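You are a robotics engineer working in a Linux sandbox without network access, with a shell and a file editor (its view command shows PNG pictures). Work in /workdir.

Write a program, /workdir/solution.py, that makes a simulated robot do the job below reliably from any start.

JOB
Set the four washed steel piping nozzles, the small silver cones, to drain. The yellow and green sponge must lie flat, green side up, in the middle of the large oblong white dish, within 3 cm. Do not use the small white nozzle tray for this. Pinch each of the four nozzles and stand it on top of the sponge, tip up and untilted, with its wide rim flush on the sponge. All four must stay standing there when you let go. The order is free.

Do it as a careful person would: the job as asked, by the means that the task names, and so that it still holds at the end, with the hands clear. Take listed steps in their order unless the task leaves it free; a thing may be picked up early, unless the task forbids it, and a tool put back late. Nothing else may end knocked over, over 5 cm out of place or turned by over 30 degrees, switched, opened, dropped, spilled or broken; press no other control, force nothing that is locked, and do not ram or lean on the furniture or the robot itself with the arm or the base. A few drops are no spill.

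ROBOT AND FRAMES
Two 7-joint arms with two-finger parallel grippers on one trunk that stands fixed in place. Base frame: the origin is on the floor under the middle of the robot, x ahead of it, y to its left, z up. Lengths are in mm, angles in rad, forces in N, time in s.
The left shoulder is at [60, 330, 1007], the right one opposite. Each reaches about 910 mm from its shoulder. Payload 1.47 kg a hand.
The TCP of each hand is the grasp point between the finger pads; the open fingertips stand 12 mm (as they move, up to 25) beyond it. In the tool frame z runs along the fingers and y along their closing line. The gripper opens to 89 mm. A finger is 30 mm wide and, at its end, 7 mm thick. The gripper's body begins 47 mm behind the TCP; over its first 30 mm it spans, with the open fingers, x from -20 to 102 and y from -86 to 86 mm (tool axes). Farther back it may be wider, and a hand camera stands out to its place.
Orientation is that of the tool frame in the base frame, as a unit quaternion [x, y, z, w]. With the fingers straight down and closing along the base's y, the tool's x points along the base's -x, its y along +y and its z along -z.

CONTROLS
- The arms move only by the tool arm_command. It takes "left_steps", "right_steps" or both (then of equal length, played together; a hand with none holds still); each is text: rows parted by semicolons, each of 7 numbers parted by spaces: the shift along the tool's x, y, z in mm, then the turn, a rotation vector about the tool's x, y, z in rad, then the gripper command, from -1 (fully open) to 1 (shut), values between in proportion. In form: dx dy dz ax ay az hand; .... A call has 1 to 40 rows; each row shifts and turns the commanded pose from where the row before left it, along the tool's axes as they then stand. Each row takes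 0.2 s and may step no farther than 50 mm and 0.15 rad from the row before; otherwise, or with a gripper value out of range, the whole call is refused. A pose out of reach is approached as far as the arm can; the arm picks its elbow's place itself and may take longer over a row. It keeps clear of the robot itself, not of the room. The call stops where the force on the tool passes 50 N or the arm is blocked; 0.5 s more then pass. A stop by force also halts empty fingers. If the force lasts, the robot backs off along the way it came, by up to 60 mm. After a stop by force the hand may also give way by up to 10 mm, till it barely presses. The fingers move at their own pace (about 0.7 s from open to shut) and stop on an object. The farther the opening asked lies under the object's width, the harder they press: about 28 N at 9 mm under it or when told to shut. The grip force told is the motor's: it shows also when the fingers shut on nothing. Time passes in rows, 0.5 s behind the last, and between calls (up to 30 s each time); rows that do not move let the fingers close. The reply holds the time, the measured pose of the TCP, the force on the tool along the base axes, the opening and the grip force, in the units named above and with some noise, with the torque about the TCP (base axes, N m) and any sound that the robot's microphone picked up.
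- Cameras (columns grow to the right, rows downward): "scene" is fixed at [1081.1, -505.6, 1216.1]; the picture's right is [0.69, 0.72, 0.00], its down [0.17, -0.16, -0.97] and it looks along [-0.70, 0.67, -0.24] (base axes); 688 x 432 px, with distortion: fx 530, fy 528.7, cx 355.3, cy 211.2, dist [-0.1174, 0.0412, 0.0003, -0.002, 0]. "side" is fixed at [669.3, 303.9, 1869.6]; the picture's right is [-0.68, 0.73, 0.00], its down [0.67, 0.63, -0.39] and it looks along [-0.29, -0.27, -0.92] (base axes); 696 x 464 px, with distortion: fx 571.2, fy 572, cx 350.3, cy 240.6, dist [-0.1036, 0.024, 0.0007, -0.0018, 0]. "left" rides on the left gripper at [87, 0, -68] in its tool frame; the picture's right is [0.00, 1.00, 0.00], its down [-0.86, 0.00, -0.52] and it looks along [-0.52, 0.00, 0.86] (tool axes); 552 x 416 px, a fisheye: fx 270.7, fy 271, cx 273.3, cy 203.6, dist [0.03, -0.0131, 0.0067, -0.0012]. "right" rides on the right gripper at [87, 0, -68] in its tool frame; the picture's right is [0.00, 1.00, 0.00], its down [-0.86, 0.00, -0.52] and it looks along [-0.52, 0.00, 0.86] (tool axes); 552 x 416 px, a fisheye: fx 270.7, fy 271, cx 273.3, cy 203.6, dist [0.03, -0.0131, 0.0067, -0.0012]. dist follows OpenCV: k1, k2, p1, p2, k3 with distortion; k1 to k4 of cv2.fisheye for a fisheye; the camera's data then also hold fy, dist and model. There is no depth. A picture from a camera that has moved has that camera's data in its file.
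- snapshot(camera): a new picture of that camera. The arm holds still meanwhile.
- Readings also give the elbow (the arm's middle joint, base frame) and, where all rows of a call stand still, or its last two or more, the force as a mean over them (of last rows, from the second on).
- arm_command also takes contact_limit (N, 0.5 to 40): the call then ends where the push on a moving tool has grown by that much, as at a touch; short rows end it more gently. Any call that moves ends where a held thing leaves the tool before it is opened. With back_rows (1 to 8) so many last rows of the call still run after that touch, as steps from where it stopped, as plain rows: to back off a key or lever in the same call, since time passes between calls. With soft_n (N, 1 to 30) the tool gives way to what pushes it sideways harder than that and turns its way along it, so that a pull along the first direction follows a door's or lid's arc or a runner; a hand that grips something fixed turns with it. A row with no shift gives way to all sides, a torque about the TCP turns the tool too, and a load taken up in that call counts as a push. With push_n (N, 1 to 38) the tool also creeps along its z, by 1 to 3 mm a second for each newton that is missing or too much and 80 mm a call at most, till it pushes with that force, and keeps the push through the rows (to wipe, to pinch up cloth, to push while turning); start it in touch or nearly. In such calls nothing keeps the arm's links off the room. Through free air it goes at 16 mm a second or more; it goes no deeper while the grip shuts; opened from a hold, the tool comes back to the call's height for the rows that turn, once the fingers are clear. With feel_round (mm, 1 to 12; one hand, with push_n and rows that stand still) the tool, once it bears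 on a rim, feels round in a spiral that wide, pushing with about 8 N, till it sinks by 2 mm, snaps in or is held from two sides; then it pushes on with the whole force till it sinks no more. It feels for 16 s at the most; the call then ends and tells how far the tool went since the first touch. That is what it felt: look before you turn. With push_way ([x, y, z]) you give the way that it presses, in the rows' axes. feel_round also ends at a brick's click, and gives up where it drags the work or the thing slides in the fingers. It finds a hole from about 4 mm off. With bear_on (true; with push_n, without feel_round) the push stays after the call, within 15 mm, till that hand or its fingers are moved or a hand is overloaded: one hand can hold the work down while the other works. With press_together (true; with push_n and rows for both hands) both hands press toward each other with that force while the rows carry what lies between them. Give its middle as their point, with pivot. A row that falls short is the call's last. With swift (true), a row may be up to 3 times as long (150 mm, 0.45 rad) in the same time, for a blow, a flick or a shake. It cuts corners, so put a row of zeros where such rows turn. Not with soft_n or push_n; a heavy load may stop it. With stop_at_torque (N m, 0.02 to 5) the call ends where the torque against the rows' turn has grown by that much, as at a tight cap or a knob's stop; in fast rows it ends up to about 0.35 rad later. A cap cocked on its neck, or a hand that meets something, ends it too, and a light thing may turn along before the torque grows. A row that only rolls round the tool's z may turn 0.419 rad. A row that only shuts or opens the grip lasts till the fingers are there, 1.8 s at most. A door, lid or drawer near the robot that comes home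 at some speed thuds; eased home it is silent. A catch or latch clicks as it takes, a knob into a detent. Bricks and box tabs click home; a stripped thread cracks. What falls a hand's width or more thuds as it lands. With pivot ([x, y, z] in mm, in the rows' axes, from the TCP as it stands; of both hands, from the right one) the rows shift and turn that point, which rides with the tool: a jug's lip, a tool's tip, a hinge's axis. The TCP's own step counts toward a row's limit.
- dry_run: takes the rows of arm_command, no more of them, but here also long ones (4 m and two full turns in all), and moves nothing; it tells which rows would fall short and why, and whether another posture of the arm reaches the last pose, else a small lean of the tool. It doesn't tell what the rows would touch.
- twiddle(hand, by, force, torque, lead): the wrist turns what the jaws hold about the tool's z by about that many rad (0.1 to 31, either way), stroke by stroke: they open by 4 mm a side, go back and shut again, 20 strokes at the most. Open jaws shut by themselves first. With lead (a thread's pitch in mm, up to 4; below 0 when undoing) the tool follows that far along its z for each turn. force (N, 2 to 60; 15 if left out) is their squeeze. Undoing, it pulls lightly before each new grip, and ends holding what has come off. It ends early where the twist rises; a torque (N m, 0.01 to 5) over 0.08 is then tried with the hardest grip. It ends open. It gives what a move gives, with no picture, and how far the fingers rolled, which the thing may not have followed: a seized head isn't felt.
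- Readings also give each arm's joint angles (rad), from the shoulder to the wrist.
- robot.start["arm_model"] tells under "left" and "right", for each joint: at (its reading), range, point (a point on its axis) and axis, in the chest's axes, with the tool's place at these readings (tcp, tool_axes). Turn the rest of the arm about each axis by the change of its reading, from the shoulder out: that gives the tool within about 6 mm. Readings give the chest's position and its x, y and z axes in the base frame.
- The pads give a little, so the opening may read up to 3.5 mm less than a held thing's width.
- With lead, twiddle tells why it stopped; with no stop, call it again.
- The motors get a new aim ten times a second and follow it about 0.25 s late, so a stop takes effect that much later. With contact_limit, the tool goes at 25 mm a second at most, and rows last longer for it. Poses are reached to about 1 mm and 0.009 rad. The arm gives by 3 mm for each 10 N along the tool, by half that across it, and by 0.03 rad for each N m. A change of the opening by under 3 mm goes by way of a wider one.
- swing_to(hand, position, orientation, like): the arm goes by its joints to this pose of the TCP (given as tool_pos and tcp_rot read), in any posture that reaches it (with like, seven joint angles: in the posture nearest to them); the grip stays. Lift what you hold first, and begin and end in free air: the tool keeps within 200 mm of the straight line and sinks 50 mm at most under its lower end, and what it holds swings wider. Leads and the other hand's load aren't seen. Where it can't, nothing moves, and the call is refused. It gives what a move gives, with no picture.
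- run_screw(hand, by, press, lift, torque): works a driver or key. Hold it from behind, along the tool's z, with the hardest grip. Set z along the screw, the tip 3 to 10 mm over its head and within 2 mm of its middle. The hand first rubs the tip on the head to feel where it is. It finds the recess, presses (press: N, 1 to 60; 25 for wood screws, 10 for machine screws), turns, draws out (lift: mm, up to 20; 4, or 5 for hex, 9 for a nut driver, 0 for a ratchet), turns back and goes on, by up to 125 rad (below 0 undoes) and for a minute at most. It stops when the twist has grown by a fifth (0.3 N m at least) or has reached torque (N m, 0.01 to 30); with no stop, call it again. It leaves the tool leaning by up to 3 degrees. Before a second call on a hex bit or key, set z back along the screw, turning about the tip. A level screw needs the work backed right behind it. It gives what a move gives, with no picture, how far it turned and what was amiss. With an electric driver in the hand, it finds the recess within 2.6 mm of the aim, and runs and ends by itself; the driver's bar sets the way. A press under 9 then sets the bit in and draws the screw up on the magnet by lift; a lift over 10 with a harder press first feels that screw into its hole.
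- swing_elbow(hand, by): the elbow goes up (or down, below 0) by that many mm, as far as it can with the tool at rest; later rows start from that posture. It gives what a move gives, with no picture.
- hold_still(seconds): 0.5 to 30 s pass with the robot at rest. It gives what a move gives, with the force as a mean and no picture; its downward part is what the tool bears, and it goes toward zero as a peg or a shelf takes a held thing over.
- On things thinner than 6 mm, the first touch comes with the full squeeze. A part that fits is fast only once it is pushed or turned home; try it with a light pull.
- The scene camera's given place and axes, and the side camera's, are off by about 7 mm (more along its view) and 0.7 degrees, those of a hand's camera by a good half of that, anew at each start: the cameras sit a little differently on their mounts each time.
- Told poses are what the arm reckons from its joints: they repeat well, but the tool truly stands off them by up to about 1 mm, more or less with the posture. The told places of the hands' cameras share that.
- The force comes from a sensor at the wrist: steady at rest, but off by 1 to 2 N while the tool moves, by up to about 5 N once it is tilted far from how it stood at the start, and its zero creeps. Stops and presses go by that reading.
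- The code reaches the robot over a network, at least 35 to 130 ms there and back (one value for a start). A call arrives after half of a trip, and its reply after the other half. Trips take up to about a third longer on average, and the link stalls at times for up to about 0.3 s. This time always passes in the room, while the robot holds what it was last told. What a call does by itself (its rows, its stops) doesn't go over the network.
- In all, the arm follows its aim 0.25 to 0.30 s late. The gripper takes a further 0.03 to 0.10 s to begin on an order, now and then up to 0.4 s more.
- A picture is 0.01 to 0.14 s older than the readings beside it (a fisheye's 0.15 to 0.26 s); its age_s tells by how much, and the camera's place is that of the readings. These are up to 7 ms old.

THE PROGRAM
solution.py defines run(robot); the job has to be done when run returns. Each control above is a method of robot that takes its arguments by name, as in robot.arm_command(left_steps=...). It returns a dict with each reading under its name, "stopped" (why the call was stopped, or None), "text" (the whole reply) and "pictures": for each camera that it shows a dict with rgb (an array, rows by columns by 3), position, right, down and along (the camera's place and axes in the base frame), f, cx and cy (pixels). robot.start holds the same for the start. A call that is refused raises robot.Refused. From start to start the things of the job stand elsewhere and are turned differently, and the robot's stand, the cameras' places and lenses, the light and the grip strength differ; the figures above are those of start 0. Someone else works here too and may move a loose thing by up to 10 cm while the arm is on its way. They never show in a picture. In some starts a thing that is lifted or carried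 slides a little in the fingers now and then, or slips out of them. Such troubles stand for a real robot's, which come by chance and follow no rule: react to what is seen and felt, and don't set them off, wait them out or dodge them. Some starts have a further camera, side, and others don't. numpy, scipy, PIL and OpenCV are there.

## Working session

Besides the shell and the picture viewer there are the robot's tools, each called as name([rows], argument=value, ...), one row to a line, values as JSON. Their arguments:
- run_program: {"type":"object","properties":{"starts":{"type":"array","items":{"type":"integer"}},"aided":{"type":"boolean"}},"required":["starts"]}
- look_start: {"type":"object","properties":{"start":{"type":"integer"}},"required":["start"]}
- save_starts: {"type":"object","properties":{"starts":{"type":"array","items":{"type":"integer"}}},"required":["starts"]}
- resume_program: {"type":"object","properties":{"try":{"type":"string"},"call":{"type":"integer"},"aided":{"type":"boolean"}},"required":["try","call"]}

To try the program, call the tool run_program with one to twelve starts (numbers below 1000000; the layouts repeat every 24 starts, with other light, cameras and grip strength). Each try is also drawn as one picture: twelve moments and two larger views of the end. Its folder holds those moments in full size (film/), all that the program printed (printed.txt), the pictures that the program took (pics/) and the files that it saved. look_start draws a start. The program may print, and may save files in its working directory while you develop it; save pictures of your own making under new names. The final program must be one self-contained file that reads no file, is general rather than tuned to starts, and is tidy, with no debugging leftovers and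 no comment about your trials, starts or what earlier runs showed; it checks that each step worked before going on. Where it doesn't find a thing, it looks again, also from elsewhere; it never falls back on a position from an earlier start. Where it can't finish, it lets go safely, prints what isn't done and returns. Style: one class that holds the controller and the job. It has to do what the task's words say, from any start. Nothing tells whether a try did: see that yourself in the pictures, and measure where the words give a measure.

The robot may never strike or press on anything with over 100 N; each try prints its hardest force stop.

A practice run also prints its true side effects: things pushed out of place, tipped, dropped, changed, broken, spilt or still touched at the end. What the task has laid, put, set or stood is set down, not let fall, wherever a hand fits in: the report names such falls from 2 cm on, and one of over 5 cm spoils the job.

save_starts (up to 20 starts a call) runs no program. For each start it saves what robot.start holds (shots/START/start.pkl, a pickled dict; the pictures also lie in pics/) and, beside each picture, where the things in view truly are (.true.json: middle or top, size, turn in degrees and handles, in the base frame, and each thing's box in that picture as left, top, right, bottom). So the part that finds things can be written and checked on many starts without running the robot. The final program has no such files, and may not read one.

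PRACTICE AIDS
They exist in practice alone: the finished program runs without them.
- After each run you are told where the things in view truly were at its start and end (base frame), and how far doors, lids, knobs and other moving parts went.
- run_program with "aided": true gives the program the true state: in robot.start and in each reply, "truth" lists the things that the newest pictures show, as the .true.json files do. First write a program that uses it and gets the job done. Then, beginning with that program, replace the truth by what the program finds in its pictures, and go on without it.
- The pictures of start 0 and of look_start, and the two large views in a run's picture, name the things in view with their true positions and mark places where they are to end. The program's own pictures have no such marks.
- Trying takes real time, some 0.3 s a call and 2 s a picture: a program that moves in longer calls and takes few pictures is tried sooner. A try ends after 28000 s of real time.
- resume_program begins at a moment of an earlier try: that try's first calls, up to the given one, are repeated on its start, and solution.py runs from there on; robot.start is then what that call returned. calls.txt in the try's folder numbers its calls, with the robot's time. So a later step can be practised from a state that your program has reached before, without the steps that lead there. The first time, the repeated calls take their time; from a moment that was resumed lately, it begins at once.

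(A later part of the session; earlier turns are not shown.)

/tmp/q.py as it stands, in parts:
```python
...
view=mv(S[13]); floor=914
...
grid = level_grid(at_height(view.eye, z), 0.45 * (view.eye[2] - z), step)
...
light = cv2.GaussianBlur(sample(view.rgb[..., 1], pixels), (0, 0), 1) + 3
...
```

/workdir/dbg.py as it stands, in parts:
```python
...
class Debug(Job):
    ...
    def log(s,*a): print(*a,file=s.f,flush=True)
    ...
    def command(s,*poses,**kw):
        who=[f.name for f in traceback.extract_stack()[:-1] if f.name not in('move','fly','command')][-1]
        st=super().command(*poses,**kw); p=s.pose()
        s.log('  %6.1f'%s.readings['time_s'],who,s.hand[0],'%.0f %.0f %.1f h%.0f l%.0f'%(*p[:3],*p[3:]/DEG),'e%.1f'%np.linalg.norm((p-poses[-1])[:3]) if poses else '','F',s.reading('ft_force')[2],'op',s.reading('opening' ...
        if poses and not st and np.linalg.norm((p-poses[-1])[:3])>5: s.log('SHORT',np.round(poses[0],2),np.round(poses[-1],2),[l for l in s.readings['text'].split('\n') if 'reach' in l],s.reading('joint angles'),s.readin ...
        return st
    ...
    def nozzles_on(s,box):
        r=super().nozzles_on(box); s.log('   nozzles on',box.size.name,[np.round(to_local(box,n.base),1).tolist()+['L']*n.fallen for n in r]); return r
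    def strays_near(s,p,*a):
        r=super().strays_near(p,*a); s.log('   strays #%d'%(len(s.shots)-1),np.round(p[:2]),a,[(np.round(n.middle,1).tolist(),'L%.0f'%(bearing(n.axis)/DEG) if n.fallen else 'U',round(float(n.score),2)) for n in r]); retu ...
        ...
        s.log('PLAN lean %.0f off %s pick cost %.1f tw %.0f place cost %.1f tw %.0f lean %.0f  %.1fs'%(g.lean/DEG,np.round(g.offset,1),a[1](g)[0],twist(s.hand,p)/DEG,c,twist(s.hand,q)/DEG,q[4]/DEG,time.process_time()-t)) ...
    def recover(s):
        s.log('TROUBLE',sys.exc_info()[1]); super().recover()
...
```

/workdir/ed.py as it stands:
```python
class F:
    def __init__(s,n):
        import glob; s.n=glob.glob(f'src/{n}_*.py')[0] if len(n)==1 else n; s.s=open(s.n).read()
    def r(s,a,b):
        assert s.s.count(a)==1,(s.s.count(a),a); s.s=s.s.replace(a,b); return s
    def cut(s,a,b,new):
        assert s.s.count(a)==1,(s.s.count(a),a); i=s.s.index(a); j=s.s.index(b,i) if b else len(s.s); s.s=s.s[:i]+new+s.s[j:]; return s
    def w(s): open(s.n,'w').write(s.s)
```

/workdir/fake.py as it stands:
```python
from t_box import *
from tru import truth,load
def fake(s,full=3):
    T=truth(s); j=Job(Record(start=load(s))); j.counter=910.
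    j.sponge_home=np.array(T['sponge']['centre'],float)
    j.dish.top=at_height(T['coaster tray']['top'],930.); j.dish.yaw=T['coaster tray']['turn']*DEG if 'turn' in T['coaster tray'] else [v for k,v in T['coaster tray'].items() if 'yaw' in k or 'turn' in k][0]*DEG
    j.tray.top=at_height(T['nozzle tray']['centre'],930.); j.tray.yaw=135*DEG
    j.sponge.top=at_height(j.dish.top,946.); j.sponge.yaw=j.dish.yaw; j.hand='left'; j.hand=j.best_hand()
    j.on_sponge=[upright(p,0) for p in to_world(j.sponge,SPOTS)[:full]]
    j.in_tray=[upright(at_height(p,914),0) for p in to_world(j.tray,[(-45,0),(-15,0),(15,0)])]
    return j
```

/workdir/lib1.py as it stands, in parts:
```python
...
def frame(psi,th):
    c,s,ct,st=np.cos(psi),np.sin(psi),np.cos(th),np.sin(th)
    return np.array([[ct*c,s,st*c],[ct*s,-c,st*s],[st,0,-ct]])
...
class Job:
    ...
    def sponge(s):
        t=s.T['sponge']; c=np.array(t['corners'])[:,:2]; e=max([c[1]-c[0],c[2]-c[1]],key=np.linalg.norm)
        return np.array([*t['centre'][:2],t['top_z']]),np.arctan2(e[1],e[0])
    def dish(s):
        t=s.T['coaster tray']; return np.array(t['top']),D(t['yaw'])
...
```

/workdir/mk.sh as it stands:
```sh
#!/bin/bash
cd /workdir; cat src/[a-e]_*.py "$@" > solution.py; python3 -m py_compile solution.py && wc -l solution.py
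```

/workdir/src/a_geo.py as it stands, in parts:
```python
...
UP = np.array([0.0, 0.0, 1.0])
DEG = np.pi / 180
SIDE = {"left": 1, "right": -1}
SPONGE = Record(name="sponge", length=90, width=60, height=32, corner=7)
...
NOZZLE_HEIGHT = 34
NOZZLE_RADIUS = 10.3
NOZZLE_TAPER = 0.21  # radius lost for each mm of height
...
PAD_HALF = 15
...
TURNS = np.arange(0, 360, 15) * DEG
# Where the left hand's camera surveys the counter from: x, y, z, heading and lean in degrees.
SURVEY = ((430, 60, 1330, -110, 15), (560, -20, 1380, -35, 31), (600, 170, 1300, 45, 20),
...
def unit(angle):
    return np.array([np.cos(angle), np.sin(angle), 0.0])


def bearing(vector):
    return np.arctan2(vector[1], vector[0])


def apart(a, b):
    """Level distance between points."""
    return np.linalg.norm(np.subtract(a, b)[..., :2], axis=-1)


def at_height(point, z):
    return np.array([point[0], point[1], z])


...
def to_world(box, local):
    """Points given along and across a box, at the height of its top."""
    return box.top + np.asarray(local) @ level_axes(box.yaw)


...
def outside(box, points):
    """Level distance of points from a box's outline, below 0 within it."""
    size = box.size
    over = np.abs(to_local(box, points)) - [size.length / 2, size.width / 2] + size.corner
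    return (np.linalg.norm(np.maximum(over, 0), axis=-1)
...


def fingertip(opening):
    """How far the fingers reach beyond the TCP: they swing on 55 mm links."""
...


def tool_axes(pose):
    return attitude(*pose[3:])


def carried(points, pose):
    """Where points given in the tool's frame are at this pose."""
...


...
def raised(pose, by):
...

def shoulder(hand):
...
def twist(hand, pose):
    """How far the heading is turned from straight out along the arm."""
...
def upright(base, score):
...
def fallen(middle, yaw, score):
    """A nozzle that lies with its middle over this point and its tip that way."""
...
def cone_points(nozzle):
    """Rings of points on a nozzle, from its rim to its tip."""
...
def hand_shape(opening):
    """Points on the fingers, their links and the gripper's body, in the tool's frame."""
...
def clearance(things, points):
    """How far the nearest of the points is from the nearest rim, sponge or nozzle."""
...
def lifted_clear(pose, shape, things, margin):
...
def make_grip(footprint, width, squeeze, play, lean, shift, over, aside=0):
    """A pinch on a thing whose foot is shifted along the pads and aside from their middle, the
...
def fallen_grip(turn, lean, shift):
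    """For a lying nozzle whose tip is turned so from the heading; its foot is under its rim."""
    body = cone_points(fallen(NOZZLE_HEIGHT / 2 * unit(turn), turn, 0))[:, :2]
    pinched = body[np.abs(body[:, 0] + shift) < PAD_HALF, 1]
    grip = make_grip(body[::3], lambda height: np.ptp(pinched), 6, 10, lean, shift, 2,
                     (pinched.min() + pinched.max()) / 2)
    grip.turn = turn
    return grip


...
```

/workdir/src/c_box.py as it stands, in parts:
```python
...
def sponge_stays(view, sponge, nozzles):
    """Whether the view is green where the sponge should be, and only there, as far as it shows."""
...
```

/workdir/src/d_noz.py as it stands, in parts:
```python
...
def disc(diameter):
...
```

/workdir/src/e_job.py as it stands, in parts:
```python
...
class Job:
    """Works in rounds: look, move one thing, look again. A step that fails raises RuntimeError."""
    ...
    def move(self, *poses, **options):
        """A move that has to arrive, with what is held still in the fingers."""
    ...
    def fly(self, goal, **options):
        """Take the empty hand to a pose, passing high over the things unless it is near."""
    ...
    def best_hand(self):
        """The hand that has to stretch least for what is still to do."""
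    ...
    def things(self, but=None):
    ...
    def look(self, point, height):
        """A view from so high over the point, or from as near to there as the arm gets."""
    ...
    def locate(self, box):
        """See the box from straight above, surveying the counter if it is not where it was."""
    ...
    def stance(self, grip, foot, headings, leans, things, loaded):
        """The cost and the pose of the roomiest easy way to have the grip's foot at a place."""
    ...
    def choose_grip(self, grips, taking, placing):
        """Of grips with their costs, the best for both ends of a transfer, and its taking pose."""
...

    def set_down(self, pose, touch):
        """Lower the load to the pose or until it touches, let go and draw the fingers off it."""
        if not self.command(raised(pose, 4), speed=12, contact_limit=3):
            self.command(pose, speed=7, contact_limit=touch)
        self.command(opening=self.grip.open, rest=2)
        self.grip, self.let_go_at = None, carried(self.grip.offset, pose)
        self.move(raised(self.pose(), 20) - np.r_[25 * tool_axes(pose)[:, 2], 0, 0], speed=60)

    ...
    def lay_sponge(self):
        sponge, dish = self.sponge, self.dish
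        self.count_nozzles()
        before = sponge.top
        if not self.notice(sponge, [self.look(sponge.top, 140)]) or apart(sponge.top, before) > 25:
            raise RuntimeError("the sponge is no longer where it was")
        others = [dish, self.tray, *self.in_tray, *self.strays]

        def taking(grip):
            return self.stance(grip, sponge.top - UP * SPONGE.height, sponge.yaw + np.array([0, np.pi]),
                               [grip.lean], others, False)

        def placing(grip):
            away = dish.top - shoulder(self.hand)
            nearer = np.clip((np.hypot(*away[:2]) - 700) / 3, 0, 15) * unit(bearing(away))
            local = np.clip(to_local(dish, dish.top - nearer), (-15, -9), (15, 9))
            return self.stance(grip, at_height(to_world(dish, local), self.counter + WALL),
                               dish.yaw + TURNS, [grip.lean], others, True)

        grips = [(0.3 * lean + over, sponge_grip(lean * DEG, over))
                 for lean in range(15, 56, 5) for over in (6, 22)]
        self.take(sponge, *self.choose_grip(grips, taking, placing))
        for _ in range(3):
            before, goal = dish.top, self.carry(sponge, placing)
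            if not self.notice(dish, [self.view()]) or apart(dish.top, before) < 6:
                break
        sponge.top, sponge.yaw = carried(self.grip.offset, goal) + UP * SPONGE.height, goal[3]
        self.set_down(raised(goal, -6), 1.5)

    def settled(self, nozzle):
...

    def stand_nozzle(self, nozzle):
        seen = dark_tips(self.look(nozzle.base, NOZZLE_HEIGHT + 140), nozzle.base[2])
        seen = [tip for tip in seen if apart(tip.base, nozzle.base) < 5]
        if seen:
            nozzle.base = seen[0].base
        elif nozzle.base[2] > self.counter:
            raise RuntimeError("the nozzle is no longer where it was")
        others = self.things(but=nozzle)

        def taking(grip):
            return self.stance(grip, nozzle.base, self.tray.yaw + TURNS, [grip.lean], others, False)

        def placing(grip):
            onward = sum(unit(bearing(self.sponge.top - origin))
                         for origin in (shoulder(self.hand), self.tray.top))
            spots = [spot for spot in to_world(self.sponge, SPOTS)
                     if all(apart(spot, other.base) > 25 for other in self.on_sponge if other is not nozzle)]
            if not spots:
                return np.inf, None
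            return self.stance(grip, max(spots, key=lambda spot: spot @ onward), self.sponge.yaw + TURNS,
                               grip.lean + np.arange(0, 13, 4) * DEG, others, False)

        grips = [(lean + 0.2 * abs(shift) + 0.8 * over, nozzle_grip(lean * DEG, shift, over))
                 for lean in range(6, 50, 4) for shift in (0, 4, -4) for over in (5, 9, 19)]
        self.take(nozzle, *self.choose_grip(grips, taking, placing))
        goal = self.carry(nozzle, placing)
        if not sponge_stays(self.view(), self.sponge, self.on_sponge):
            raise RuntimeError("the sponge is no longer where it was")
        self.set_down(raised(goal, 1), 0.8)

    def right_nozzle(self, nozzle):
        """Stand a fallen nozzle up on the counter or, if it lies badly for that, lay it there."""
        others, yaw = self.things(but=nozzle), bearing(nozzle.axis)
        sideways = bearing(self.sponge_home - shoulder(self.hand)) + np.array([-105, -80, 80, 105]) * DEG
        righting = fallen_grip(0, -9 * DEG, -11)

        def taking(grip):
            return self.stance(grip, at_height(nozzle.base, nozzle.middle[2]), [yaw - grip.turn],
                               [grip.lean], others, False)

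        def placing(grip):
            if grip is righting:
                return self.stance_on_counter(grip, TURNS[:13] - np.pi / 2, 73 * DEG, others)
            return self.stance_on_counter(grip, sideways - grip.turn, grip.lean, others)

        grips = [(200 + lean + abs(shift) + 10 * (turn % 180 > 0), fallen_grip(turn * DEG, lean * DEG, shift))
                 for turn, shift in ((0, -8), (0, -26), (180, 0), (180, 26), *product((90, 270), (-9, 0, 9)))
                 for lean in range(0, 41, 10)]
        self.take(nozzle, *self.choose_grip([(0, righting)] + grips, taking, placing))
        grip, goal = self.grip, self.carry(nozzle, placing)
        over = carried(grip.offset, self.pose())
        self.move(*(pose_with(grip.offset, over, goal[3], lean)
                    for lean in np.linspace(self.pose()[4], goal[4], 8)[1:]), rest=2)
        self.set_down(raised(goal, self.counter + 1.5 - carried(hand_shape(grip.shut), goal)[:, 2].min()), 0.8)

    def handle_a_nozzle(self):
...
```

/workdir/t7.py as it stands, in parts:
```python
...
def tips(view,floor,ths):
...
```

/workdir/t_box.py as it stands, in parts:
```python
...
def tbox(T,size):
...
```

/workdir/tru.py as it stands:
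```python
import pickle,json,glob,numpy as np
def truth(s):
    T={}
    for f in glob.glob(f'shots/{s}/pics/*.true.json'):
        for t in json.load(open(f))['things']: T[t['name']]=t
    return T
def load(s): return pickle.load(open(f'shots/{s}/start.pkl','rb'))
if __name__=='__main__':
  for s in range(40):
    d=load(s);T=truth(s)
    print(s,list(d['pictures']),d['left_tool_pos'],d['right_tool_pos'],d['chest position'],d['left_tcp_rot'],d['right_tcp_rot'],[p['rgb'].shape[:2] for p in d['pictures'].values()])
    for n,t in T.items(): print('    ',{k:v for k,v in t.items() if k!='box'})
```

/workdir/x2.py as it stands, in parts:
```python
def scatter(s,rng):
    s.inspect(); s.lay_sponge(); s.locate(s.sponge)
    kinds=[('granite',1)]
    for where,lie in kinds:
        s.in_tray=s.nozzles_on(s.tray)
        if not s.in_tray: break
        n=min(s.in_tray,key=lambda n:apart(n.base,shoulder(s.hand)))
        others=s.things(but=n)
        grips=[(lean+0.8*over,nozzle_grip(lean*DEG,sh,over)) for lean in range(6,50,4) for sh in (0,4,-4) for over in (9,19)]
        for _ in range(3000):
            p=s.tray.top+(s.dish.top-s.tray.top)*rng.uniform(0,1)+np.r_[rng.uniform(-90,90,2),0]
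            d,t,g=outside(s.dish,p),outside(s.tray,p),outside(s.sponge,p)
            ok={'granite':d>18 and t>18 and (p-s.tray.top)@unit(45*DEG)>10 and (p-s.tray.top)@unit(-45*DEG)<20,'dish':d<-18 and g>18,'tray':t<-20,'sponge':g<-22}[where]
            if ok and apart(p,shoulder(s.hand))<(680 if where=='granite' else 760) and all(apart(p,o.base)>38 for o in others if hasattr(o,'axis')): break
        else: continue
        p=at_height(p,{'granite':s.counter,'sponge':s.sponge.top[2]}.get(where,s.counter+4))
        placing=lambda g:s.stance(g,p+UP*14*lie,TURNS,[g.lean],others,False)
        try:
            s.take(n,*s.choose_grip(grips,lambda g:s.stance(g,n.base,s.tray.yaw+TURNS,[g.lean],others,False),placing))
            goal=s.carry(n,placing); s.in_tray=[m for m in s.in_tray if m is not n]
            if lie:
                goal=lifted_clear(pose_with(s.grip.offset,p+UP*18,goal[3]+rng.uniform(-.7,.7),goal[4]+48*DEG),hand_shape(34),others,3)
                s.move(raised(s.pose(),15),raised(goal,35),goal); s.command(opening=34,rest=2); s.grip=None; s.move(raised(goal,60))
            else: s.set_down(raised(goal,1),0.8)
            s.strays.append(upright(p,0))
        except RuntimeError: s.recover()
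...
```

```bash
cd /workdir && python3 - <<'E'
from ed import F
F('d').cut("    labels, count = ndimage.label(cv2.dilate((dark","    return tips",'''    tips = []
    for black in (dark > 0.75, dark > 0.6):
        labels, count = ndimage.label(cv2.dilate(black.astype(np.uint8), disc(5)))
        for label in range(1, count + 1):
            hole = (labels == label) & black
            middle, radius = cv2.minEnclosingCircle(grid[hole][:, :2].astype(np.float32))
            around = np.abs(apart(grid[..., :2], middle) - radius - 2) < 1
            if free[hole].all() and radius < 7 and light[hole].min() < 0.35 * np.percentile(light[around], 30):
                tips.append(upright(at_height(middle, floor), -apart(middle, view.eye[:2])))
''').w()
F('a').r('''"""Points on the fingers, their links and the gripper's body, in the tool's frame."""''','''"""Points on and between the fingers, on their links and on the gripper's body, in the tool's frame."""''').r(
"*product(np.linspace(-PAD_HALF, PAD_HALF, 5), (half, half + 9), tip - np.arange(0, 41, 10)),",
"*product(np.linspace(-PAD_HALF, PAD_HALF, 7), np.arange(half + 9, 0, -4.5), tip - np.arange(0, 41, 10)),").r(
'''    return Record(lean=lean, offset=offset, load=offset + footprint @ level[:2],
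''','''    sole = offset + footprint @ level[:2]
    return Record(lean=lean, offset=offset, load=np.vstack([sole, sole + NOZZLE_RADIUS * UP @ level]),
''').r("ROUNDS = 24\n","ROUNDS = 24\nSPARE_LEAN = 12 * DEG  # a nozzle that is set down this tilted settles on its rim by itself\nOFF_MIDDLE = 27  # how far from the dish's middle the sponge may be seen to lie\n").w()
F('e').r("2 * abs(twist(self.hand, pose))","2.5 * twist(self.hand, pose) ** 2").r('[2]) > 1.1:','[2]) > 0.7:').r("self.grip.lean + 12 * DEG","self.grip.lean + SPARE_LEAN").r("grip.lean + np.arange(0, 13, 4) * DEG","grip.lean + np.linspace(0, SPARE_LEAN, 4)").w()
E
cat > t8.py <<'E'
from fake import *
class Stop(Exception): pass
def plan(j,f,*a):
    def take(thing,g,p): raise Stop(g,p)
    cg=j.choose_grip
    def choose(grips,taking,placing):
        g,p=Job.choose_grip(j,grips,taking,placing); c,q=placing(g)
        raise Stop('l%.0f %.0f/tw%.0f %.0f/tw%.0f'%(g.lean/DEG,taking(g)[0],twist(j.hand,p)/DEG,c,twist(j.hand,q)/DEG),g,p,q)
    j.choose_grip=choose; j.count_nozzles=lambda:None; j.look=lambda *a:None; j.notice=lambda *a:True
    try: f(*a)
    except Stop as e: return e.args
    except RuntimeError as e: return ['none']
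if __name__=='__main__':
  for s in range(24):
    j=fake(s,0); j.sponge=tbox(truth(s),SPONGE); j.in_tray=[]; j.hand='left'; b=j.best_hand(); j.in_tray=[upright(at_height(p,914),0) for p in to_world(j.tray,[(-45,0),(-15,0),(15,0),(45,0)])]
    out=[]
    for h in SIDE:
        j.hand=h; out.append('%s%s sp%.0f di%.0f tr%.0f %s'%('*' if h==b else ' ',h[0],apart(j.sponge.top,shoulder(h)),apart(j.dish.top,shoulder(h)),max(apart(n.base,shoulder(h)) for n in j.in_tray),plan(j,j.lay_sponge)[0]))
    print('%2d %-48s %s'%(s,*out))
E
python3 t8.py
```

```text
 0 *l sp394 di717 tr667 l15 3/tw64 0/tw7             r sp701 di727 tr540 l15 0/tw-4 0/tw13
 1  l sp573 di682 tr875 l15 4/tw74 0/tw-6           *r sp546 di771 tr684 l25 0/tw2 1/tw-30
 2  l sp641 di535 tr782 l15 1/tw-26 0/tw4           *r sp487 di725 tr692 l15 5/tw84 0/tw3
 3  l sp618 di630 tr768 l15 0/tw24 0/tw-2           *r sp537 di742 tr508 l15 2/tw-46 2/tw1
 4 *l sp456 di573 tr628 l15 0/tw22 0/tw1             r sp453 di710 tr573 l15 4/tw-71 0/tw0
 5 *l sp399 di596 tr721 l15 2/tw-45 0/tw-6           r sp451 di819 tr603 l30 1/tw34 2/tw1
 6 *l sp626 di740 tr810 l15 3/tw-67 1/tw-27          r sp566 di896 tr647 l55 2/tw46 0/tw1
 7 *l sp451 di598 tr718 l15 0/tw-15 0/tw-7           r sp612 di789 tr582 l25 6/tw-90 0/tw-2
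 8 *l sp378 di636 tr680 l15 0/tw21 0/tw-6            r sp656 di749 tr635 l15 2/tw-53 0/tw-2
 9 *l sp414 di486 tr719 l15 1/tw-40 0/tw6            r sp422 di627 tr477 l15 1/tw36 0/tw-6
10  l sp624 di591 tr823 l15 4/tw72 0/tw-0           *r sp525 di686 tr615 l15 0/tw3 0/tw-2
11 *l sp402 di767 tr717 l20 5/tw85 1/tw3             r sp575 di675 tr503 l15 0/tw1 0/tw-6
12 *l sp346 di504 tr667 l15 2/tw48 0/tw4             r sp596 di762 tr541 l20 1/tw-36 0/tw6
13 *l sp570 di522 tr641 l15 0/tw-3 0/tw4             r sp662 di831 tr576 l40 4/tw-68 1/tw-33
14 *l sp386 di557 tr716 l15 3/tw62 0/tw-5            r sp541 di770 tr522 l25 1/tw-28 1/tw-32
15 *l sp428 di512 tr718 l15 0/tw3 0/tw-1             r sp426 di588 tr479 l15 5/tw82 0/tw1
16  l sp517 di502 tr781 l15 1/tw-33 0/tw3           *r sp750 di529 tr632 none
17 *l sp339 di490 tr666 l15 5/tw79 0/tw5             r sp540 di801 tr534 l25 0/tw-16 0/tw-5
18  l sp524 di560 tr772 l15 5/tw-77 0/tw2           *r sp475 di729 tr634 l15 0/tw21 0/tw2
19 *l sp504 di560 tr689 l15 0/tw-8 0/tw3             r sp523 di822 tr592 l30 6/tw-88 6/tw-5
20 *l sp500 di815 tr728 l30 1/tw32 6/tw-6            r sp535 di820 tr653 l30 2/tw-48 0/tw7
21  l sp505 di784 tr768 l25 4/tw71 0/tw4            *r sp666 di721 tr602 l15 0/tw3 1/tw27
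22 *l sp441 di548 tr621 l15 1/tw42 0/tw-7            r sp481 di812 tr524 l30 2/tw-50 0/tw14
23 *l sp411 di598 tr722 l15 1/tw-28 0/tw2            r sp423 di846 tr611 l40 2/tw48 0/tw-4
```

```bash
cd /workdir && python3 - <<'E'
from ed import F
F('e').r("        self.failures = []\n","        self.failures = []\n        self.balked = None\n").r('''"""The hand that has to stretch least for what is still to do."""''','''"""The hand that has to stretch least for what is still to do, unless it has just found no grip."""''').r("return min(SIDE, key=effort)","return min((hand for hand in SIDE if hand != self.balked), key=effort)").r('''        if best[1] is None:
            raise RuntimeError("the hand has no room or reach for a grip")''','''        self.balked = self.hand if best[1] is None else None
        if self.balked:
            raise RuntimeError(f"the {self.hand} hand has no room or reach for a grip")''').r("self.dish.top) > 24:\n            return","self.dish.top) > OFF_MIDDLE:\n            return").r("self.dish.top) > 24:","self.dish.top) > OFF_MIDDLE:").w()
E
cat > t9.py <<'E'
from t8 import *
import collections
def sample_fallen(j,rng,where):
    box=j.tray if where=='tray' else j.dish; fl=914
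    while True:
        if where=='out':
            box=[j.tray,j.dish][rng.integers(2)]; m=at_height(j.tray.top+(j.dish.top-j.tray.top)*rng.uniform(0,1)+np.r_[rng.uniform(-50,50,2),0],910); fl=910
            if min(outside(b,m) for b in (j.tray,j.dish))<0: continue
        else: m=at_height(to_world(box,rng.uniform(-.5,.5,2)*[box.size.length,box.size.width]),fl)
        y=rng.uniform(0,7)
        ok=lambda m,y: clearance(j.things(),cone_points(fallen(m,y,0)))>0.3 and all((np.sign(outside(b,cone_points(fallen(m,y,0))))==np.sign(outside(b,m))).all() for b in j.things()[:3])
        if not ok(m,y): continue
        apex=m+32*unit(y); d=rng.choice([-1,1])*DEG
        for k in range(int(rng.uniform(0,120))):
            if not ok(apex-32*unit(y+d),y+d): break
            y+=d
        return fallen(apex-32*unit(y),y,1)
if __name__=='__main__':
  for where in sys.argv[1:]:
    rng=np.random.default_rng(0); C=collections.Counter(); t=time.time()
    for s in list(range(24))*2:
        j=fake(s,int(rng.integers(4))); j.in_tray=[]; n=sample_fallen(j,rng,where); j.strays=[n]
        soc=j.stance_on_counter; j.stance_on_counter=lambda g,h,l,t:(0,np.zeros(5))
        r=plan(j,j.right_nozzle,n)
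        if r[0]=='none': j.hand=j.best_hand(); r=plan(j,j.right_nozzle,n)
        C['none' if r[0]=='none' else (round(r[1].turn/DEG),getattr(r[1],'shift',0),r[1].lean<0)]+=1
    print(where,C.most_common(),round(time.time()-t))
E
sed -i 's/    grip.turn = turn$/    grip.turn, grip.shift = turn, shift/' src/a_geo.py; timeout 550 python3 t9.py tray dish out
```

```text
tray [('none', 26), ((0, -11, True), 6), ((270, 9, False), 4), ((0, -8, False), 2), ((180, 26, False), 2), ((90, -9, False), 2), ((270, 0, False), 2), ((0, -26, False), 2), ((90, 9, False), 1), ((180, 0, False), 1)] 3
dish [('none', 37), ((90, 9, False), 4), ((270, -9, False), 3), ((270, 9, False), 2), ((0, -8, False), 1), ((0, -26, False), 1)] 3
out [((0, -11, True), 19), ('none', 7), ((180, 0, False), 5), ((180, 26, False), 3), ((270, 0, False), 3), ((90, -9, False), 2), ((0, -8, False), 2), ((0, -26, False), 2), ((90, 9, False), 2), ((270, 9, False), 2), ((90, 0, False), 1)] 2
```

```bash
cd /workdir && ./mk.sh && grep -n "balked\|OFF_MIDDLE\|SPARE_LEAN\|grip.shift" src/*.py | cut -c1-170; ls t8.py t9.py
```

```text
1118 solution.py
src/a_geo.py:37:SPARE_LEAN = 12 * DEG  # a nozzle that is set down this tilted settles on its rim by itself
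src/a_geo.py:38:OFF_MIDDLE = 27  # how far from the dish's middle the sponge may be seen to lie
src/a_geo.py:224:    grip.turn, grip.shift = turn, shift
src/e_job.py:20:        self.balked = None
src/e_job.py:113:        return min((hand for hand in SIDE if hand != self.balked), key=effort)
src/e_job.py:264:        self.balked = self.hand if best[1] is None else None
src/e_job.py:265:        if self.balked:
src/e_job.py:319:                              min(goal[4], self.grip.lean + SPARE_LEAN))
src/e_job.py:406:                               grip.lean + np.linspace(0, SPARE_LEAN, 4), others, False)
src/e_job.py:455:        if self.dish.top is None or self.sponge.top is None or apart(self.sponge.top, self.dish.top) > OFF_MIDDLE:
src/e_job.py:481:                if apart(self.sponge.top, self.dish.top) > OFF_MIDDLE:
t8.py
t9.py
```

```bash
cd /workdir && python3 - <<'E'
from ed import F
F('a').r("grip = make_grip(body[::3], lambda height: np.ptp(pinched), 6, 10, lean, shift, 2,","grip = make_grip(body[::3], lambda height: np.ptp(pinched), 6, play, lean, shift, 2,").r("def fallen_grip(turn, lean, shift):","def fallen_grip(turn, lean, shift, play):").w()
F('e').r("righting = fallen_grip(0, -9 * DEG, -11)","righting = fallen_grip(0, -9 * DEG, -11, 10)").cut("        grips = [(200 + lean + abs(shift)","        self.take(nozzle, *self.choose_grip([(0, righting)]",'''        grips = [(200 + lean + abs(shift) + 10 * (turn % 180 > 0) - 5 * play, fallen_grip(turn * DEG, lean * DEG, shift, play))
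                 for turn, shift in HOLDS for lean in range(0, 41, 10) for play in PLAYS]
''').w()
E
cat > t10.py <<'E'
import t9,dv
from t9 import *
base=[(0, -8), (0, -26), (180, 0), (180, 26), *product((90, 270), (-9, 0, 9))]
tip=[(0,-36),(180,36)]; rim=[(0,8),(180,-8)]
obl=[(a,-34) for a in (-25,25)]+[(180+a,34) for a in (-25,25)]
lw=[(a+b,s) for a in (90,270) for b in (-12,12) for s in (-12,-9,9,12)]
for name,H,P in [('base',base,(10,)),('play',base,(10,5)),('tip',base+tip,(10,5)),('tip+rim',base+tip+rim,(10,5)),('tip+obl',base+tip+obl,(10,5)),('all',base+tip+obl+rim+lw,(10,5))]:
    dv.HOLDS=H; dv.PLAYS=P; out=[]
    for where in ('tray','dish','out'):
        rng=np.random.default_rng(0); c=0
        for s in list(range(24))*2:
            j=fake(s,int(rng.integers(4))); j.in_tray=[]; n=sample_fallen(j,rng,where); j.strays=[n]
            j.stance_on_counter=lambda g,h,l,t:(0,np.zeros(5))
            r=plan(j,j.right_nozzle,n)
            if r[0]=='none': j.hand=j.best_hand(); r=plan(j,j.right_nozzle,n)
            c+=r[0]=='none'
        out.append(c)
    print(name,out,flush=True)
E
timeout 550 python3 t10.py
```

```text
base [26, 37, 7]
play [19, 28, 4]
tip [14, 24, 4]
tip+rim [14, 23, 3]
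tip+obl [13, 24, 4]
all [7, 19, 2]
```

```bash
cd /workdir && python3 - <<'E'
from ed import F
F('a').r("    grip.turn, grip.shift = turn, shift\n    return grip\n",'''    grip.turn = turn
    return grip


def fingertip_touch(heading, lean, shift):
    """No pinch but a touch, with the point of the shut fingers' end that is shifted so along them."""
    return Record(heading=heading, lean=lean, offset=np.array([shift, 0, fingertip(0)]), open=0)
''').r("# Where the left hand's camera",'''# Pinches on a lying nozzle: its tip's turn from the heading in degrees, and its rim's shift along the pads.
HOLDS = (*product((0,), (8, -8, -26, -36)), *product((180,), (-8, 0, 26, 36)),
         *product((78, 90, 102, 258, 270, 282), (-12, -9, 0, 9, 12)))
# Where the left hand's camera''').w()
e=F('e')
e.cut("    def set_down(self, pose, touch):","    def recover",'''    def lower(self, pose, touch):
        """Go down to the pose or to a touch of this force; tells whether there was one."""
        return (self.command(raised(pose, 4), speed=12, contact_limit=3)
                or self.command(pose, speed=7, contact_limit=touch))

    def let_go(self):
        """Open the fingers and draw them off the load."""
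        self.command(opening=self.grip.open, rest=2)
        pose = self.pose()
        self.grip, self.let_go_at = None, carried(self.grip.offset, pose)
        self.move(raised(pose, 20) - np.r_[25 * tool_axes(pose)[:, 2], 0, 0], speed=60)

''')
e.r("        self.set_down(raised(goal, -6), 1.5)\n","        self.lower(raised(goal, -6), 1.5)\n        self.let_go()\n")
e.r('''        if not sponge_stays(self.view(), self.sponge, self.on_sponge):
            raise RuntimeError("the sponge is no longer where it was")
        self.set_down(raised(goal, 1), 0.8)
''','''        self.check_sponge()
        self.lower(raised(goal, 0.8 + NOZZLE_RADIUS * np.sin(goal[4] - self.grip.lean)), 0.8)
        self.check_sponge()
        self.let_go()
''')
e.r("    def stand_nozzle(self, nozzle):",'''    def check_sponge(self):
        if not sponge_stays(self.view(), self.sponge, self.on_sponge):
            raise RuntimeError("the sponge is no longer where it was")

    def stand_nozzle(self, nozzle):''')
e.cut("        grips = [(200 + lean + abs(shift)","        self.take(nozzle, *self.choose_grip([(0, righting)]",'''        grips = [(250 + lean + abs(shift) + 10 * (turn % 180 > 0) - 5 * play,
                  fallen_grip(turn * DEG, lean * DEG, shift, play))
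                 for (turn, shift), lean, play in product(HOLDS, range(0, 41, 10), (10, 6))]
''')
e.r("        self.set_down(raised(goal, self.counter + 1.5 - carried(hand_shape(grip.shut), goal)[:, 2].min()), 0.8)\n",'''        self.lower(raised(goal, self.counter + 1.5 - carried(hand_shape(grip.shut), goal)[:, 2].min()), 0.8)
        self.let_go()

    def stroke_clear(self, nozzle):
        """Draw a fallen nozzle toward open floor, with the shut fingers resting on its rim."""
        others, body = self.things(but=nozzle), cone_points(nozzle)
        crest = body[body[:, 2].argmax()]

        def gain(way):
            rooms = clearance(others, body + np.linspace(0, way, 16)[:, None])
            return rooms[-1] + 10 * min(0, rooms.min() + 1 - min(rooms[0], 1))

        way = max((length * unit(turn) for length, turn in product((20, 30, 45), TURNS)), key=gain)

        def resting(place):
            return lambda touch: self.stance(touch, place, [touch.heading], [touch.lean], others, False)

        touches = [(lean + abs(shift), fingertip_touch(heading, lean * DEG, shift))
                   for heading, lean, shift in product(bearing(nozzle.axis) + TURNS, range(0, 41, 10), (0, -9, 9))]
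        pose = self.choose_grip(touches, resting(crest), resting(crest + way))[1]
        self.fly(lifted_clear(raised(pose, 30), hand_shape(0), others, 8), opening=0, speed=120, rest=2)
        self.move(raised(pose, 6), speed=25, contact_limit=3)
        if not self.command(raised(pose, -4), speed=3, contact_limit=1):
            raise RuntimeError("no nozzle is under the fingers")
        pressed = raised(self.pose(), -0.7)
        self.move(pressed, pressed + np.r_[way, 0, 0], speed=25, contact_limit=10)
        self.move(raised(self.pose(), 40), speed=60)
''')
e.w()
E
cat > x4.py <<'E'
def main(s):
    rng=np.random.default_rng(int(abs(s.readings['left_tool_pos'][0])*10))
    scatter(s,rng); s.look((s.tray.top+s.dish.top)/2,300)
    st=lambda:[(n[:2],[round(x) for x in t['centre']],t['tilt'],t.get('yaw')) for n,t in s.T.items() if n.endswith('nozzle') and t['tilt']>45]
    s.log('SCATTERED',st()); place=s.strays[0].base if s.strays else s.dish.top
    for k in range(3):
        s.strays=[]; s.locate(s.dish); s.locate(s.sponge); s.in_tray=s.nozzles_on(s.tray); s.strays=s.strays_near(place,185,70)
        for n in s.strays+s.in_tray:
            if n.fallen:
                if outside(s.tray,n.middle)>0: place=n.middle
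                try: s.stroke_clear(n)
                except RuntimeError: s.recover()
                s.log('SCATT after',st())
Debug.main=main
E
sed -i "s/kinds=\[.*/kinds=[('dish',1),('sponge',0),('tray',1)]/; s/else: s.set_down(raised(goal,1),0.8)/else: s.lower(raised(goal,1),0.8); s.let_go()/" x2.py
sed -i "s/n=min(s.in_tray,key=lambda n:apart(n.base,shoulder(s.hand)))/n=min(s.in_tray,key=lambda n:apart(n.base,shoulder(s.hand))+500*n.fallen)/" x2.py
./mk.sh dbg.py x2.py x4.py
cat > t10.py <<'E'
from t9 import *
for where in ('tray','dish','out'):
    rng=np.random.default_rng(0); c=0;out=[]
    for s in list(range(24))*2:
        j=fake(s,int(rng.integers(4))); j.in_tray=[]; n=sample_fallen(j,rng,where); j.strays=[n]
        j.stance_on_counter=lambda g,h,l,t:(0,np.zeros(5))
        if plan(j,j.right_nozzle,n)[0]=='none':
            c+=1; r=plan(j,j.stroke_clear,n)
            if r[0]=='none': j.hand=j.best_hand(); r=plan(j,j.stroke_clear,n)
            out.append(r[0].split()[0])
    print(where,c,*out,flush=True)
E
timeout 500 python3 t10.py
```

```text
1257 solution.pyTraceback (most recent call last):
  File "/workdir/t10.py", line 8, in <module>
    c+=1; r=plan(j,j.stroke_clear,n)
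            ~~~~^^^^^^^^^^^^^^^^^^^^
  File "/workdir/t8.py", line 10, in plan
    try: f(*a)
         ~^^^^
  File "src/e_job.py", line 468, in stroke_clear
    pose = self.choose_grip(touches, resting(crest), resting(crest + way))[1]
           ~~~~~~~~~~~~~~~~^^^^^^^^^^^^^^^^^^^^^^^^^^^^^^^^^^^^^^^^^^^^^^^
  File "/workdir/t8.py", line 7, in choose
    g,p=Job.choose_grip(j,grips,taking,placing); c,q=placing(g)
        ~~~~~~~~~~~~~~~^^^^^^^^^^^^^^^^^^^^^^^^
  File "src/e_job.py", line 260, in choose_grip
    taking_cost, pose = taking(grip)
                        ~~~~~~^^^^^^
  File "src/e_job.py", line 464, in <lambda>
    return lambda touch: self.stance(touch, place, [touch.heading], [touch.lean], others, False)
                         ~~~~~~~~~~~^^^^^^^^^^^^^^^^^^^^^^^^^^^^^^^^^^^^^^^^^^^^^^^^^^^^^^^^^^^^
  File "src/e_job.py", line 236, in stance
    shape = np.vstack([hand_shape(grip.open), grip.load][:1 + loaded])
                                              ^^^^^^^^^
AttributeError: 'types.SimpleNamespace' object has no attribute 'load'
```

```bash
cd /workdir && python3 - <<'E'
from ed import F
e=F('e')
e.r("np.vstack([hand_shape(grip.open), grip.load][:1 + loaded])","np.vstack([hand_shape(grip.open), *(grip.load if loaded else [])])")
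e.cut("        others, body = self.things(but=nozzle), cone_points(nozzle)","        def resting(place):",'''        others = self.things(but=nozzle)
        crest, way = max(cone_points(nozzle), key=lambda point: point[2]), way_out(nozzle, others)

''').w()
F('a').r("def make_grip(",'''def way_out(nozzle, things):
    """The level shift that brings a fallen nozzle farthest from the things without pushing any."""
    along = np.linspace(0, NOZZLE_HEIGHT, 3)
    core = nozzle.base + np.outer(along, nozzle.axis)

    def gain(way):
        rooms = clearance(things, (core + np.linspace(0, way, 16)[:, None])[..., None, :])
        rooms = np.min(rooms - NOZZLE_RADIUS + NOZZLE_TAPER * along, axis=1)
        return rooms[-1] - 10 * max(0, min(rooms[0], 1) - 1 - rooms.min())
    return max((length * unit(turn) for length, turn in product((20, 30, 45), TURNS)), key=gain)


def make_grip(''').w()
E
./mk.sh dbg.py x2.py x4.py; timeout 500 python3 t10.py
```

```text
1263 solution.py
tray 12 l10 l0 l40 l10 l10 l20 l0 l10 l0 l0 l0 l0
dish 21 l10 l30 l30 l20 l0 l30 l20 l0 l0 none l30 l0 l10 l0 l10 l10 l20 l0 l0 l30 l0
out 3 l0 l0 l0
```

run_program(starts=[9,15,22], aided=true)

```text
start 9: the program ran to its end; ended at 233 s after 132 calls; force stops 0; side effects: nozzle leaf tipped; nozzle fluted tipped; picture: runs/022_start9/film.png
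truly, at the start (base frame, mm): sponge middle [317.0, 5.0, 926.0]; coaster tray top [498.0, 119.0, 914.0], turned -35.0 degrees; star nozzle middle [524.0, -219.0, 931.0], turned 135.0 degrees; round nozzle middle [503.0, -197.0, 931.0], turned 135.0 degrees; leaf nozzle middle [482.0, -176.0, 931.0], turned 135.0 degrees; fluted nozzle middle [460.0, -155.0, 931.0], turned 135.0 degrees; white dish middle [498.0, 119.0, 920.0], turned -35.0 degrees; nozzle tray middle [492.0, -187.0, 920.0], turned 135.0 degrees; top kitchen unit drawer middle [577.0, 26.0, 788.0], slid to 0.0 (shut 0.0, open 475.0); tumbler middle [752.0, 45.0, 956.0], turned 135.0 degrees
truly, at the end (base frame, mm): sponge middle [499.0, 119.0, 930.0]; coaster tray top [498.0, 119.0, 914.0], turned -35.0 degrees; star nozzle middle [524.0, -218.0, 931.0], turned 135.0 degrees; round nozzle middle [504.0, -187.0, 931.0], turned 103.0 degrees; leaf nozzle middle [493.0, 70.0, 921.0], turned -104.0 degrees; fluted nozzle middle [522.0, 44.0, 922.0], turned -128.0 degrees; white dish middle [498.0, 119.0, 920.0], turned -35.0 degrees; top kitchen unit drawer middle [577.0, 26.0, 788.0], slid to 0.0 (shut 0.0, open 475.0); tumbler middle [752.0, 45.0, 956.0], turned 135.0 degrees; nozzle tray middle [492.0, -187.0, 920.0], turned 135.0 degrees; second kitchen unit drawer middle [577.0, 26.0, 643.0], slid to 0.0 (shut 0.0, open 475.0)
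truly, parts that move: top kitchen unit drawer slides from 0 (shut) to 475 (open) mm: 0 at the start, 0 to 0 on the way, 0 at the end; second kitchen unit drawer slides from 0 (shut) to 475 (open) mm: 0 at the start, 0 to 0 on the way, 0 at the end

start 15: the program ran to its end; ended at 250 s after 138 calls; force stops 0; side effects: nozzle round tipped; nozzle leaf tipped; nozzle tray was pushed out of place; picture: runs/022_start15/film.png
truly, at the start (base frame, mm): sponge middle [331.0, -1.0, 926.0]; coaster tray top [497.0, 64.0, 914.0], turned -137.0 degrees; star nozzle middle [525.0, -217.0, 931.0], turned 135.0 degrees; round nozzle middle [504.0, -196.0, 931.0], turned 135.0 degrees; leaf nozzle middle [483.0, -175.0, 931.0], turned 135.0 degrees; fluted nozzle middle [462.0, -153.0, 931.0], turned 135.0 degrees; nozzle tray middle [494.0, -185.0, 920.0], turned 135.0 degrees; white dish middle [497.0, 64.0, 920.0], turned -137.0 degrees; top kitchen unit drawer middle [577.0, 26.0, 788.0], slid to 0.0 (shut 0.0, open 475.0)
truly, at the end (base frame, mm): sponge middle [497.0, 63.0, 930.0]; coaster tray top [497.0, 64.0, 914.0], turned -137.0 degrees; star nozzle middle [579.0, -235.0, 931.0], turned 135.0 degrees; round nozzle middle [509.0, -187.0, 920.0], turned 45.0 degrees; leaf nozzle middle [562.0, 102.0, 921.0], turned 138.0 degrees; fluted nozzle middle [495.0, -4.0, 931.0], turned 52.0 degrees; nozzle tray middle [548.0, -203.0, 920.0], turned 135.0 degrees; white dish middle [497.0, 64.0, 920.0], turned -137.0 degrees; top kitchen unit drawer middle [577.0, 26.0, 788.0], slid to 0.0 (shut 0.0, open 475.0); tumbler middle [754.0, 47.0, 956.0], turned 135.0 degrees; second kitchen unit drawer middle [577.0, 26.0, 643.0],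 slid to 0.0 (shut 0.0, open 475.0)
truly, parts that move: top kitchen unit drawer slides from 0 (shut) to 475 (open) mm: 0 at the start, 0 to 0 on the way, 0 at the end; second kitchen unit drawer slides from 0 (shut) to 475 (open) mm: 0 at the start, 0 to 0 on the way, 0 at the end

start 22: the program ran to its end; ended at 297 s after 157 calls; force stops 0; side effects: nozzle round tipped; nozzle fluted tipped; nozzle tray was pushed out of place; picture: runs/022_start22/film.png
truly, at the start (base frame, mm): sponge middle [381.0, 28.0, 926.0]; coaster tray top [605.0, 272.0, 914.0], turned -148.0 degrees; star nozzle middle [523.0, -84.0, 931.0], turned 135.0 degrees; round nozzle middle [501.0, -63.0, 931.0], turned 135.0 degrees; leaf nozzle middle [480.0, -42.0, 931.0], turned 135.0 degrees; fluted nozzle middle [459.0, -21.0, 931.0], turned 135.0 degrees; nozzle tray middle [491.0, -52.0, 920.0], turned 135.0 degrees; white dish middle [605.0, 272.0, 920.0], turned -148.0 degrees
truly, at the end (base frame, mm): sponge middle [607.0, 275.0, 930.0]; coaster tray top [605.0, 272.0, 914.0], turned -148.0 degrees; star nozzle middle [563.0, -145.0, 931.0], turned 135.0 degrees; round nozzle middle [504.0, -88.0, 920.0], turned 19.0 degrees; leaf nozzle middle [612.0, 271.0, 963.0], turned 176.0 degrees; fluted nozzle middle [561.0, 224.0, 922.0], turned -119.0 degrees; nozzle tray middle [531.0, -114.0, 920.0], turned 135.0 degrees; top kitchen unit drawer middle [577.0, 26.0, 788.0], slid to 0.0 (shut 0.0, open 475.0); tumbler middle [751.0, 180.0, 956.0], turned 135.0 degrees; second kitchen unit drawer middle [577.0, 26.0, 643.0], slid to 0.0 (shut 0.0, open 475.0); white dish middle [605.0, 272.0, 920.0], turned -148.0 degrees
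truly, parts that move: top kitchen unit drawer slides from 0 (shut) to 475 (open) mm: 0 at the start, 0 to 0 on the way, 0 at the end; second kitchen unit drawer slides from 0 (shut) to 475 (open) mm: 0 at the start, 0 to 0 on the way, 0 at the end
```

```bash
cd /workdir && for s in 15 22 9; do echo == $s; grep "SCATT\|nozzle t'\|TROUBLE\|stroke_clear\|strays\|'L'" runs/022_start$s/log.txt | sed 's/ op [0-9. ]*J[-0-9.,]*//; s/stopped in row/row/; s/stroke_clear/sc/' | cut -c1-190 | head -34; done
```

```text
== 15
SCATTERED [('ro', [451, -170, 920], 103, 48.0)]
   nozzles on nozzle tray [[-32.6, -7.7, 'L'], [44.2, 0.2]]
   strays #27 [499.   0.] (185, 70) [([493.5, -5.8, 915.3], 'U', -21.86)]
   170.2 sc l 462 -169 989.9 h-45 l0 e0.3 F 0.3 
   171.8 sc l 462 -168 965.4 h-45 l0 e1.2 F 0.7 
   175.2 sc l 462 -170 958.8 h-45 l0 e3.0 F 0.7 row 14 (left hand): the force
   177.2 sc l 491 -176 957.6 h-45 l0 e1.4 F 0.6  ('star noz', [529, -221, 931], 0) ('round no', [462, -174, 930], 67) ('nozzle t', [497, -189, 920], 0)
   178.6 sc l 491 -177 997.8 h-45 l0 e0.8 F 0.0  ('round no', [455, -173, 920], 103)
SCATT after [('ro', [455, -173, 920], 103, 45.0)]
   nozzles on nozzle tray [[-29.8, -10.0, 'L'], [44.4, -0.0]]
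   strays #35 [499.   0.] (185, 70) [([493.6, -5.8, 915.3], 'U', -22.09)]
   204.1 sc l 461 -168 990.4 h-57 l0 e0.5 F 0.3  ('leaf noz', [562, 102, 921], 101)
   205.7 sc l 461 -168 965.2 h-57 l0 e0.9 F 0.4 
   209.0 sc l 461 -168 958.8 h-57 l0 e2.9 F 1.0 row 14 (left hand): the force
   211.0 sc l 490 -176 958.5 h-57 l0 e0.7 F 3.1  ('star noz', [557, -229, 931], 0) ('round no', [484, -180, 920], 103) ('nozzle t', [525, -197, 920], 0)
   212.4 sc l 490 -176 997.5 h-57 l-0 e1.2 F 0.3 
SCATT after [('ro', [484, -180, 920], 103, 45.0), ('le', [562, 102, 921], 101, 138.0)]
   nozzles on nozzle tray [[-29.7, -10.1, 'L'], [44.4, 0.1]]
   strays #45 [499.   0.] (185, 70) [([493.4, -5.6, 915.3], 'U', -21.73)]
   241.7 sc l 491 -181 990.0 h-42 l10 e0.6 F 0.1 
   243.3 sc l 492 -180 965.7 h-42 l10 e0.6 F 0.6 
   246.7 sc l 491 -181 958.2 h-42 l10 e2.6 F 0.7 row 15 (left hand): the force
   248.9 sc l 520 -188 958.8 h-42 l10 e1.4 F 3.8  ('star noz', [579, -235, 931], 0) ('round no', [509, -187, 926], 85) ('nozzle t', [548, -203, 920], 0)
   250.3 sc l 521 -188 997.4 h-42 l10 e1.5 F 0.1  ('round no', [509, -187, 920], 103)
SCATT after [('ro', [509, -187, 920], 103, 45.0), ('le', [562, 102, 921], 101, 138.0)]
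== 22
SCATTERED [('ro', [463, -25, 920], 103, 19.0), ('fl', [558, 218, 922], 99, 27.0)]
   nozzles on nozzle tray [[-29.2, 6.9, 'L'], [44.6, -0.1]]
   strays #27 [581. 206.] (185, 70) [([563.1, 224.5, 913.6], 'L-24', 0.24)]
   175.1 sc l 550 230 988.4 h-9 l0 e1.0 F -0.5 
   176.8 sc l 549 231 964.2 h-9 l0 e0.4 F -0.3 
   180.9 sc l 550 231 953.9 h-9 l-0 e0.5 F 0.1 
TROUBLE no nozzle is under the fingers
SCATT after [('ro', [463, -25, 920], 103, 19.0), ('fl', [559, 209, 922], 99, 30.0)]
   188.3 sc l 474 -26 988.6 h-45 l0 e0.4 F -0.1 
   190.0 sc l 474 -26 963.7 h-45 l0 e0.6 F 0.1 
   192.9 sc l 474 -26 958.7 h-45 l-0 e4.5 F 0.6 row 12 (left hand): the force
   195.1 sc l 489 -52 958.5 h-45 l-0 e0.5 F 2.9  ('star noz', [529, -102, 931], 0) ('round no', [473, -46, 928], 76) ('nozzle t', [497, -70, 920], 0)
   196.5 sc l 489 -51 998.2 h-45 l0 e0.5 F -0.2  ('round no', [470, -44, 920], 103)
SCATT after [('ro', [470, -44, 920], 103, 19.0), ('fl', [559, 209, 922], 99, 30.0)]
   nozzles on nozzle tray [[-26.0, 7.1, 'L'], [44.6, 0.2]]
   strays #37 [563. 225.] (185, 70) [([557.6, 205.5, 913.6], 'L138', 0.36)]
   225.8 sc l 569 196 988.9 h-12 l0 e0.7 F -0.2 
   227.6 sc l 568 196 963.6 h-12 l-0 e0.7 F 0.2 
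   230.6 sc l 569 196 958.9 h-12 l-0 e4.7 F 0.8 row 12 (left hand): the force
   232.8 sc l 560 225 958.1 h-12 l0 e1.4 F -0.1  ('fluted n', [553, 219, 922], 99)
   234.2 sc l 560 225 997.8 h-12 l0 e0.4 F -0.3 
SCATT after [('ro', [470, -44, 920], 103, 19.0), ('fl', [553, 219, 922], 99, -92.0)]
   238.6 sc l 483 -46 989.9 h-45 l-0 e1.8 F -0.3 
   240.5 sc l 482 -46 963.8 h-45 l0 e0.7 F 0.4 
   243.4 sc l 482 -46 958.7 h-45 l-0 e4.5 F 0.5 row 12 (left hand): the force
   245.6 sc l 497 -72 958.5 h-45 l0 e0.8 F 2.9  ('star noz', [543, -127, 931], 0) ('round no', [484, -69, 920], 103) ('nozzle t', [511, -95, 920], 0)
   247.1 sc l 497 -72 997.4 h-45 l0 e1.2 F 0.1 
SCATT after [('ro', [484, -69, 920], 103, 19.0), ('fl', [553, 219, 922], 99, -92.0)]
   nozzles on nozzle tray [[-26.1, 2.7, 'L'], [44.3, -0.2]]
   strays #47 [558. 206.] (185, 70) [([553.6, 219.5, 913.6], 'L156', 0.38)]
   276.9 sc l 567 213 989.0 h-9 l0 e0.9 F -0.2 
   278.5 sc l 567 213 964.0 h-9 l0 e0.6 F -0.1 
   281.2 sc l 568 214 958.7 h-9 l0 e4.5 F 0.8 row 11 (left hand): the force
   282.9 sc l 585 223 959.4 h-9 l-0 e1.5 F 3.6  ('fluted n', [564, 226, 928], 78)
== 9
TROUBLE nothing is between the fingers
SCATTERED [('fl', [537, 36, 922], 99, -11.0)]
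   strays #27 [531.  56.] (185, 70) [([537.1, 35.2, 913.7], 'L-72', 0.43)]
   163.6 sc l 532 50 988.3 h-27 l-0 e1.1 F 0.0 
   165.2 sc l 532 49 964.6 h-27 l-0 e0.9 F 0.1 
   168.1 sc l 533 49 959.1 h-26 l-0 e4.7 F 0.6 row 12 (left hand): the force
   169.9 sc l 519 64 960.7 h-27 l0 e2.4 F 3.8  ('fluted n', [529, 45, 932], 56)
   171.3 sc l 518 63 998.4 h-26 l-0 e2.7 F -0.1  ('fluted n', [530, 42, 922], 99)
SCATT after [('fl', [530, 42, 922], 99, -130.0)]
   strays #35 [537.  35.] (185, 70) [([530.1, 43.2, 913.7], 'L-66', 0.5)]
   194.9 sc l 524 57 988.9 h-21 l-0 e0.7 F 0.2 
   196.5 sc l 524 56 964.1 h-21 l-0 e0.4 F 0.2 
   199.3 sc l 524 56 958.9 h-21 l0 e4.5 F 0.6 row 11 (left hand): the force
   201.1 sc l 506 66 960.0 h-21 l0 e2.1 F 3.6  ('fluted n', [520, 48, 932], 58)
   202.5 sc l 506 66 998.5 h-21 l0 e1.6 F 0.0  ('fluted n', [526, 45, 922], 99)
SCATT after [('fl', [526, 45, 922], 99, -137.0)]
   strays #43 [530.  43.] (185, 70) [([526.1, 45.2, 913.7], 'L-54', 0.52)]
   225.6 sc l 518 57 989.0 h-25 l-0 e0.7 F 0.0 
   227.2 sc l 517 57 963.6 h-24 l0 e0.8 F -0.1 
   229.9 sc l 517 58 958.8 h-24 l0 e4.4 F 0.4 row 11 (left hand): the force
   231.7 sc l 500 68 960.5 h-24 l0 e2.4 F 3.9  ('fluted n', [516, 50, 933], 55)
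   233.1 sc l 500 68 998.5 h-24 l0 e2.0 F 0.0  ('fluted n', [522, 44, 922], 99)
SCATT after [('le', [493, 70, 921], 101, -104.0), ('fl', [522, 44, 922], 99, -128.0)]
```

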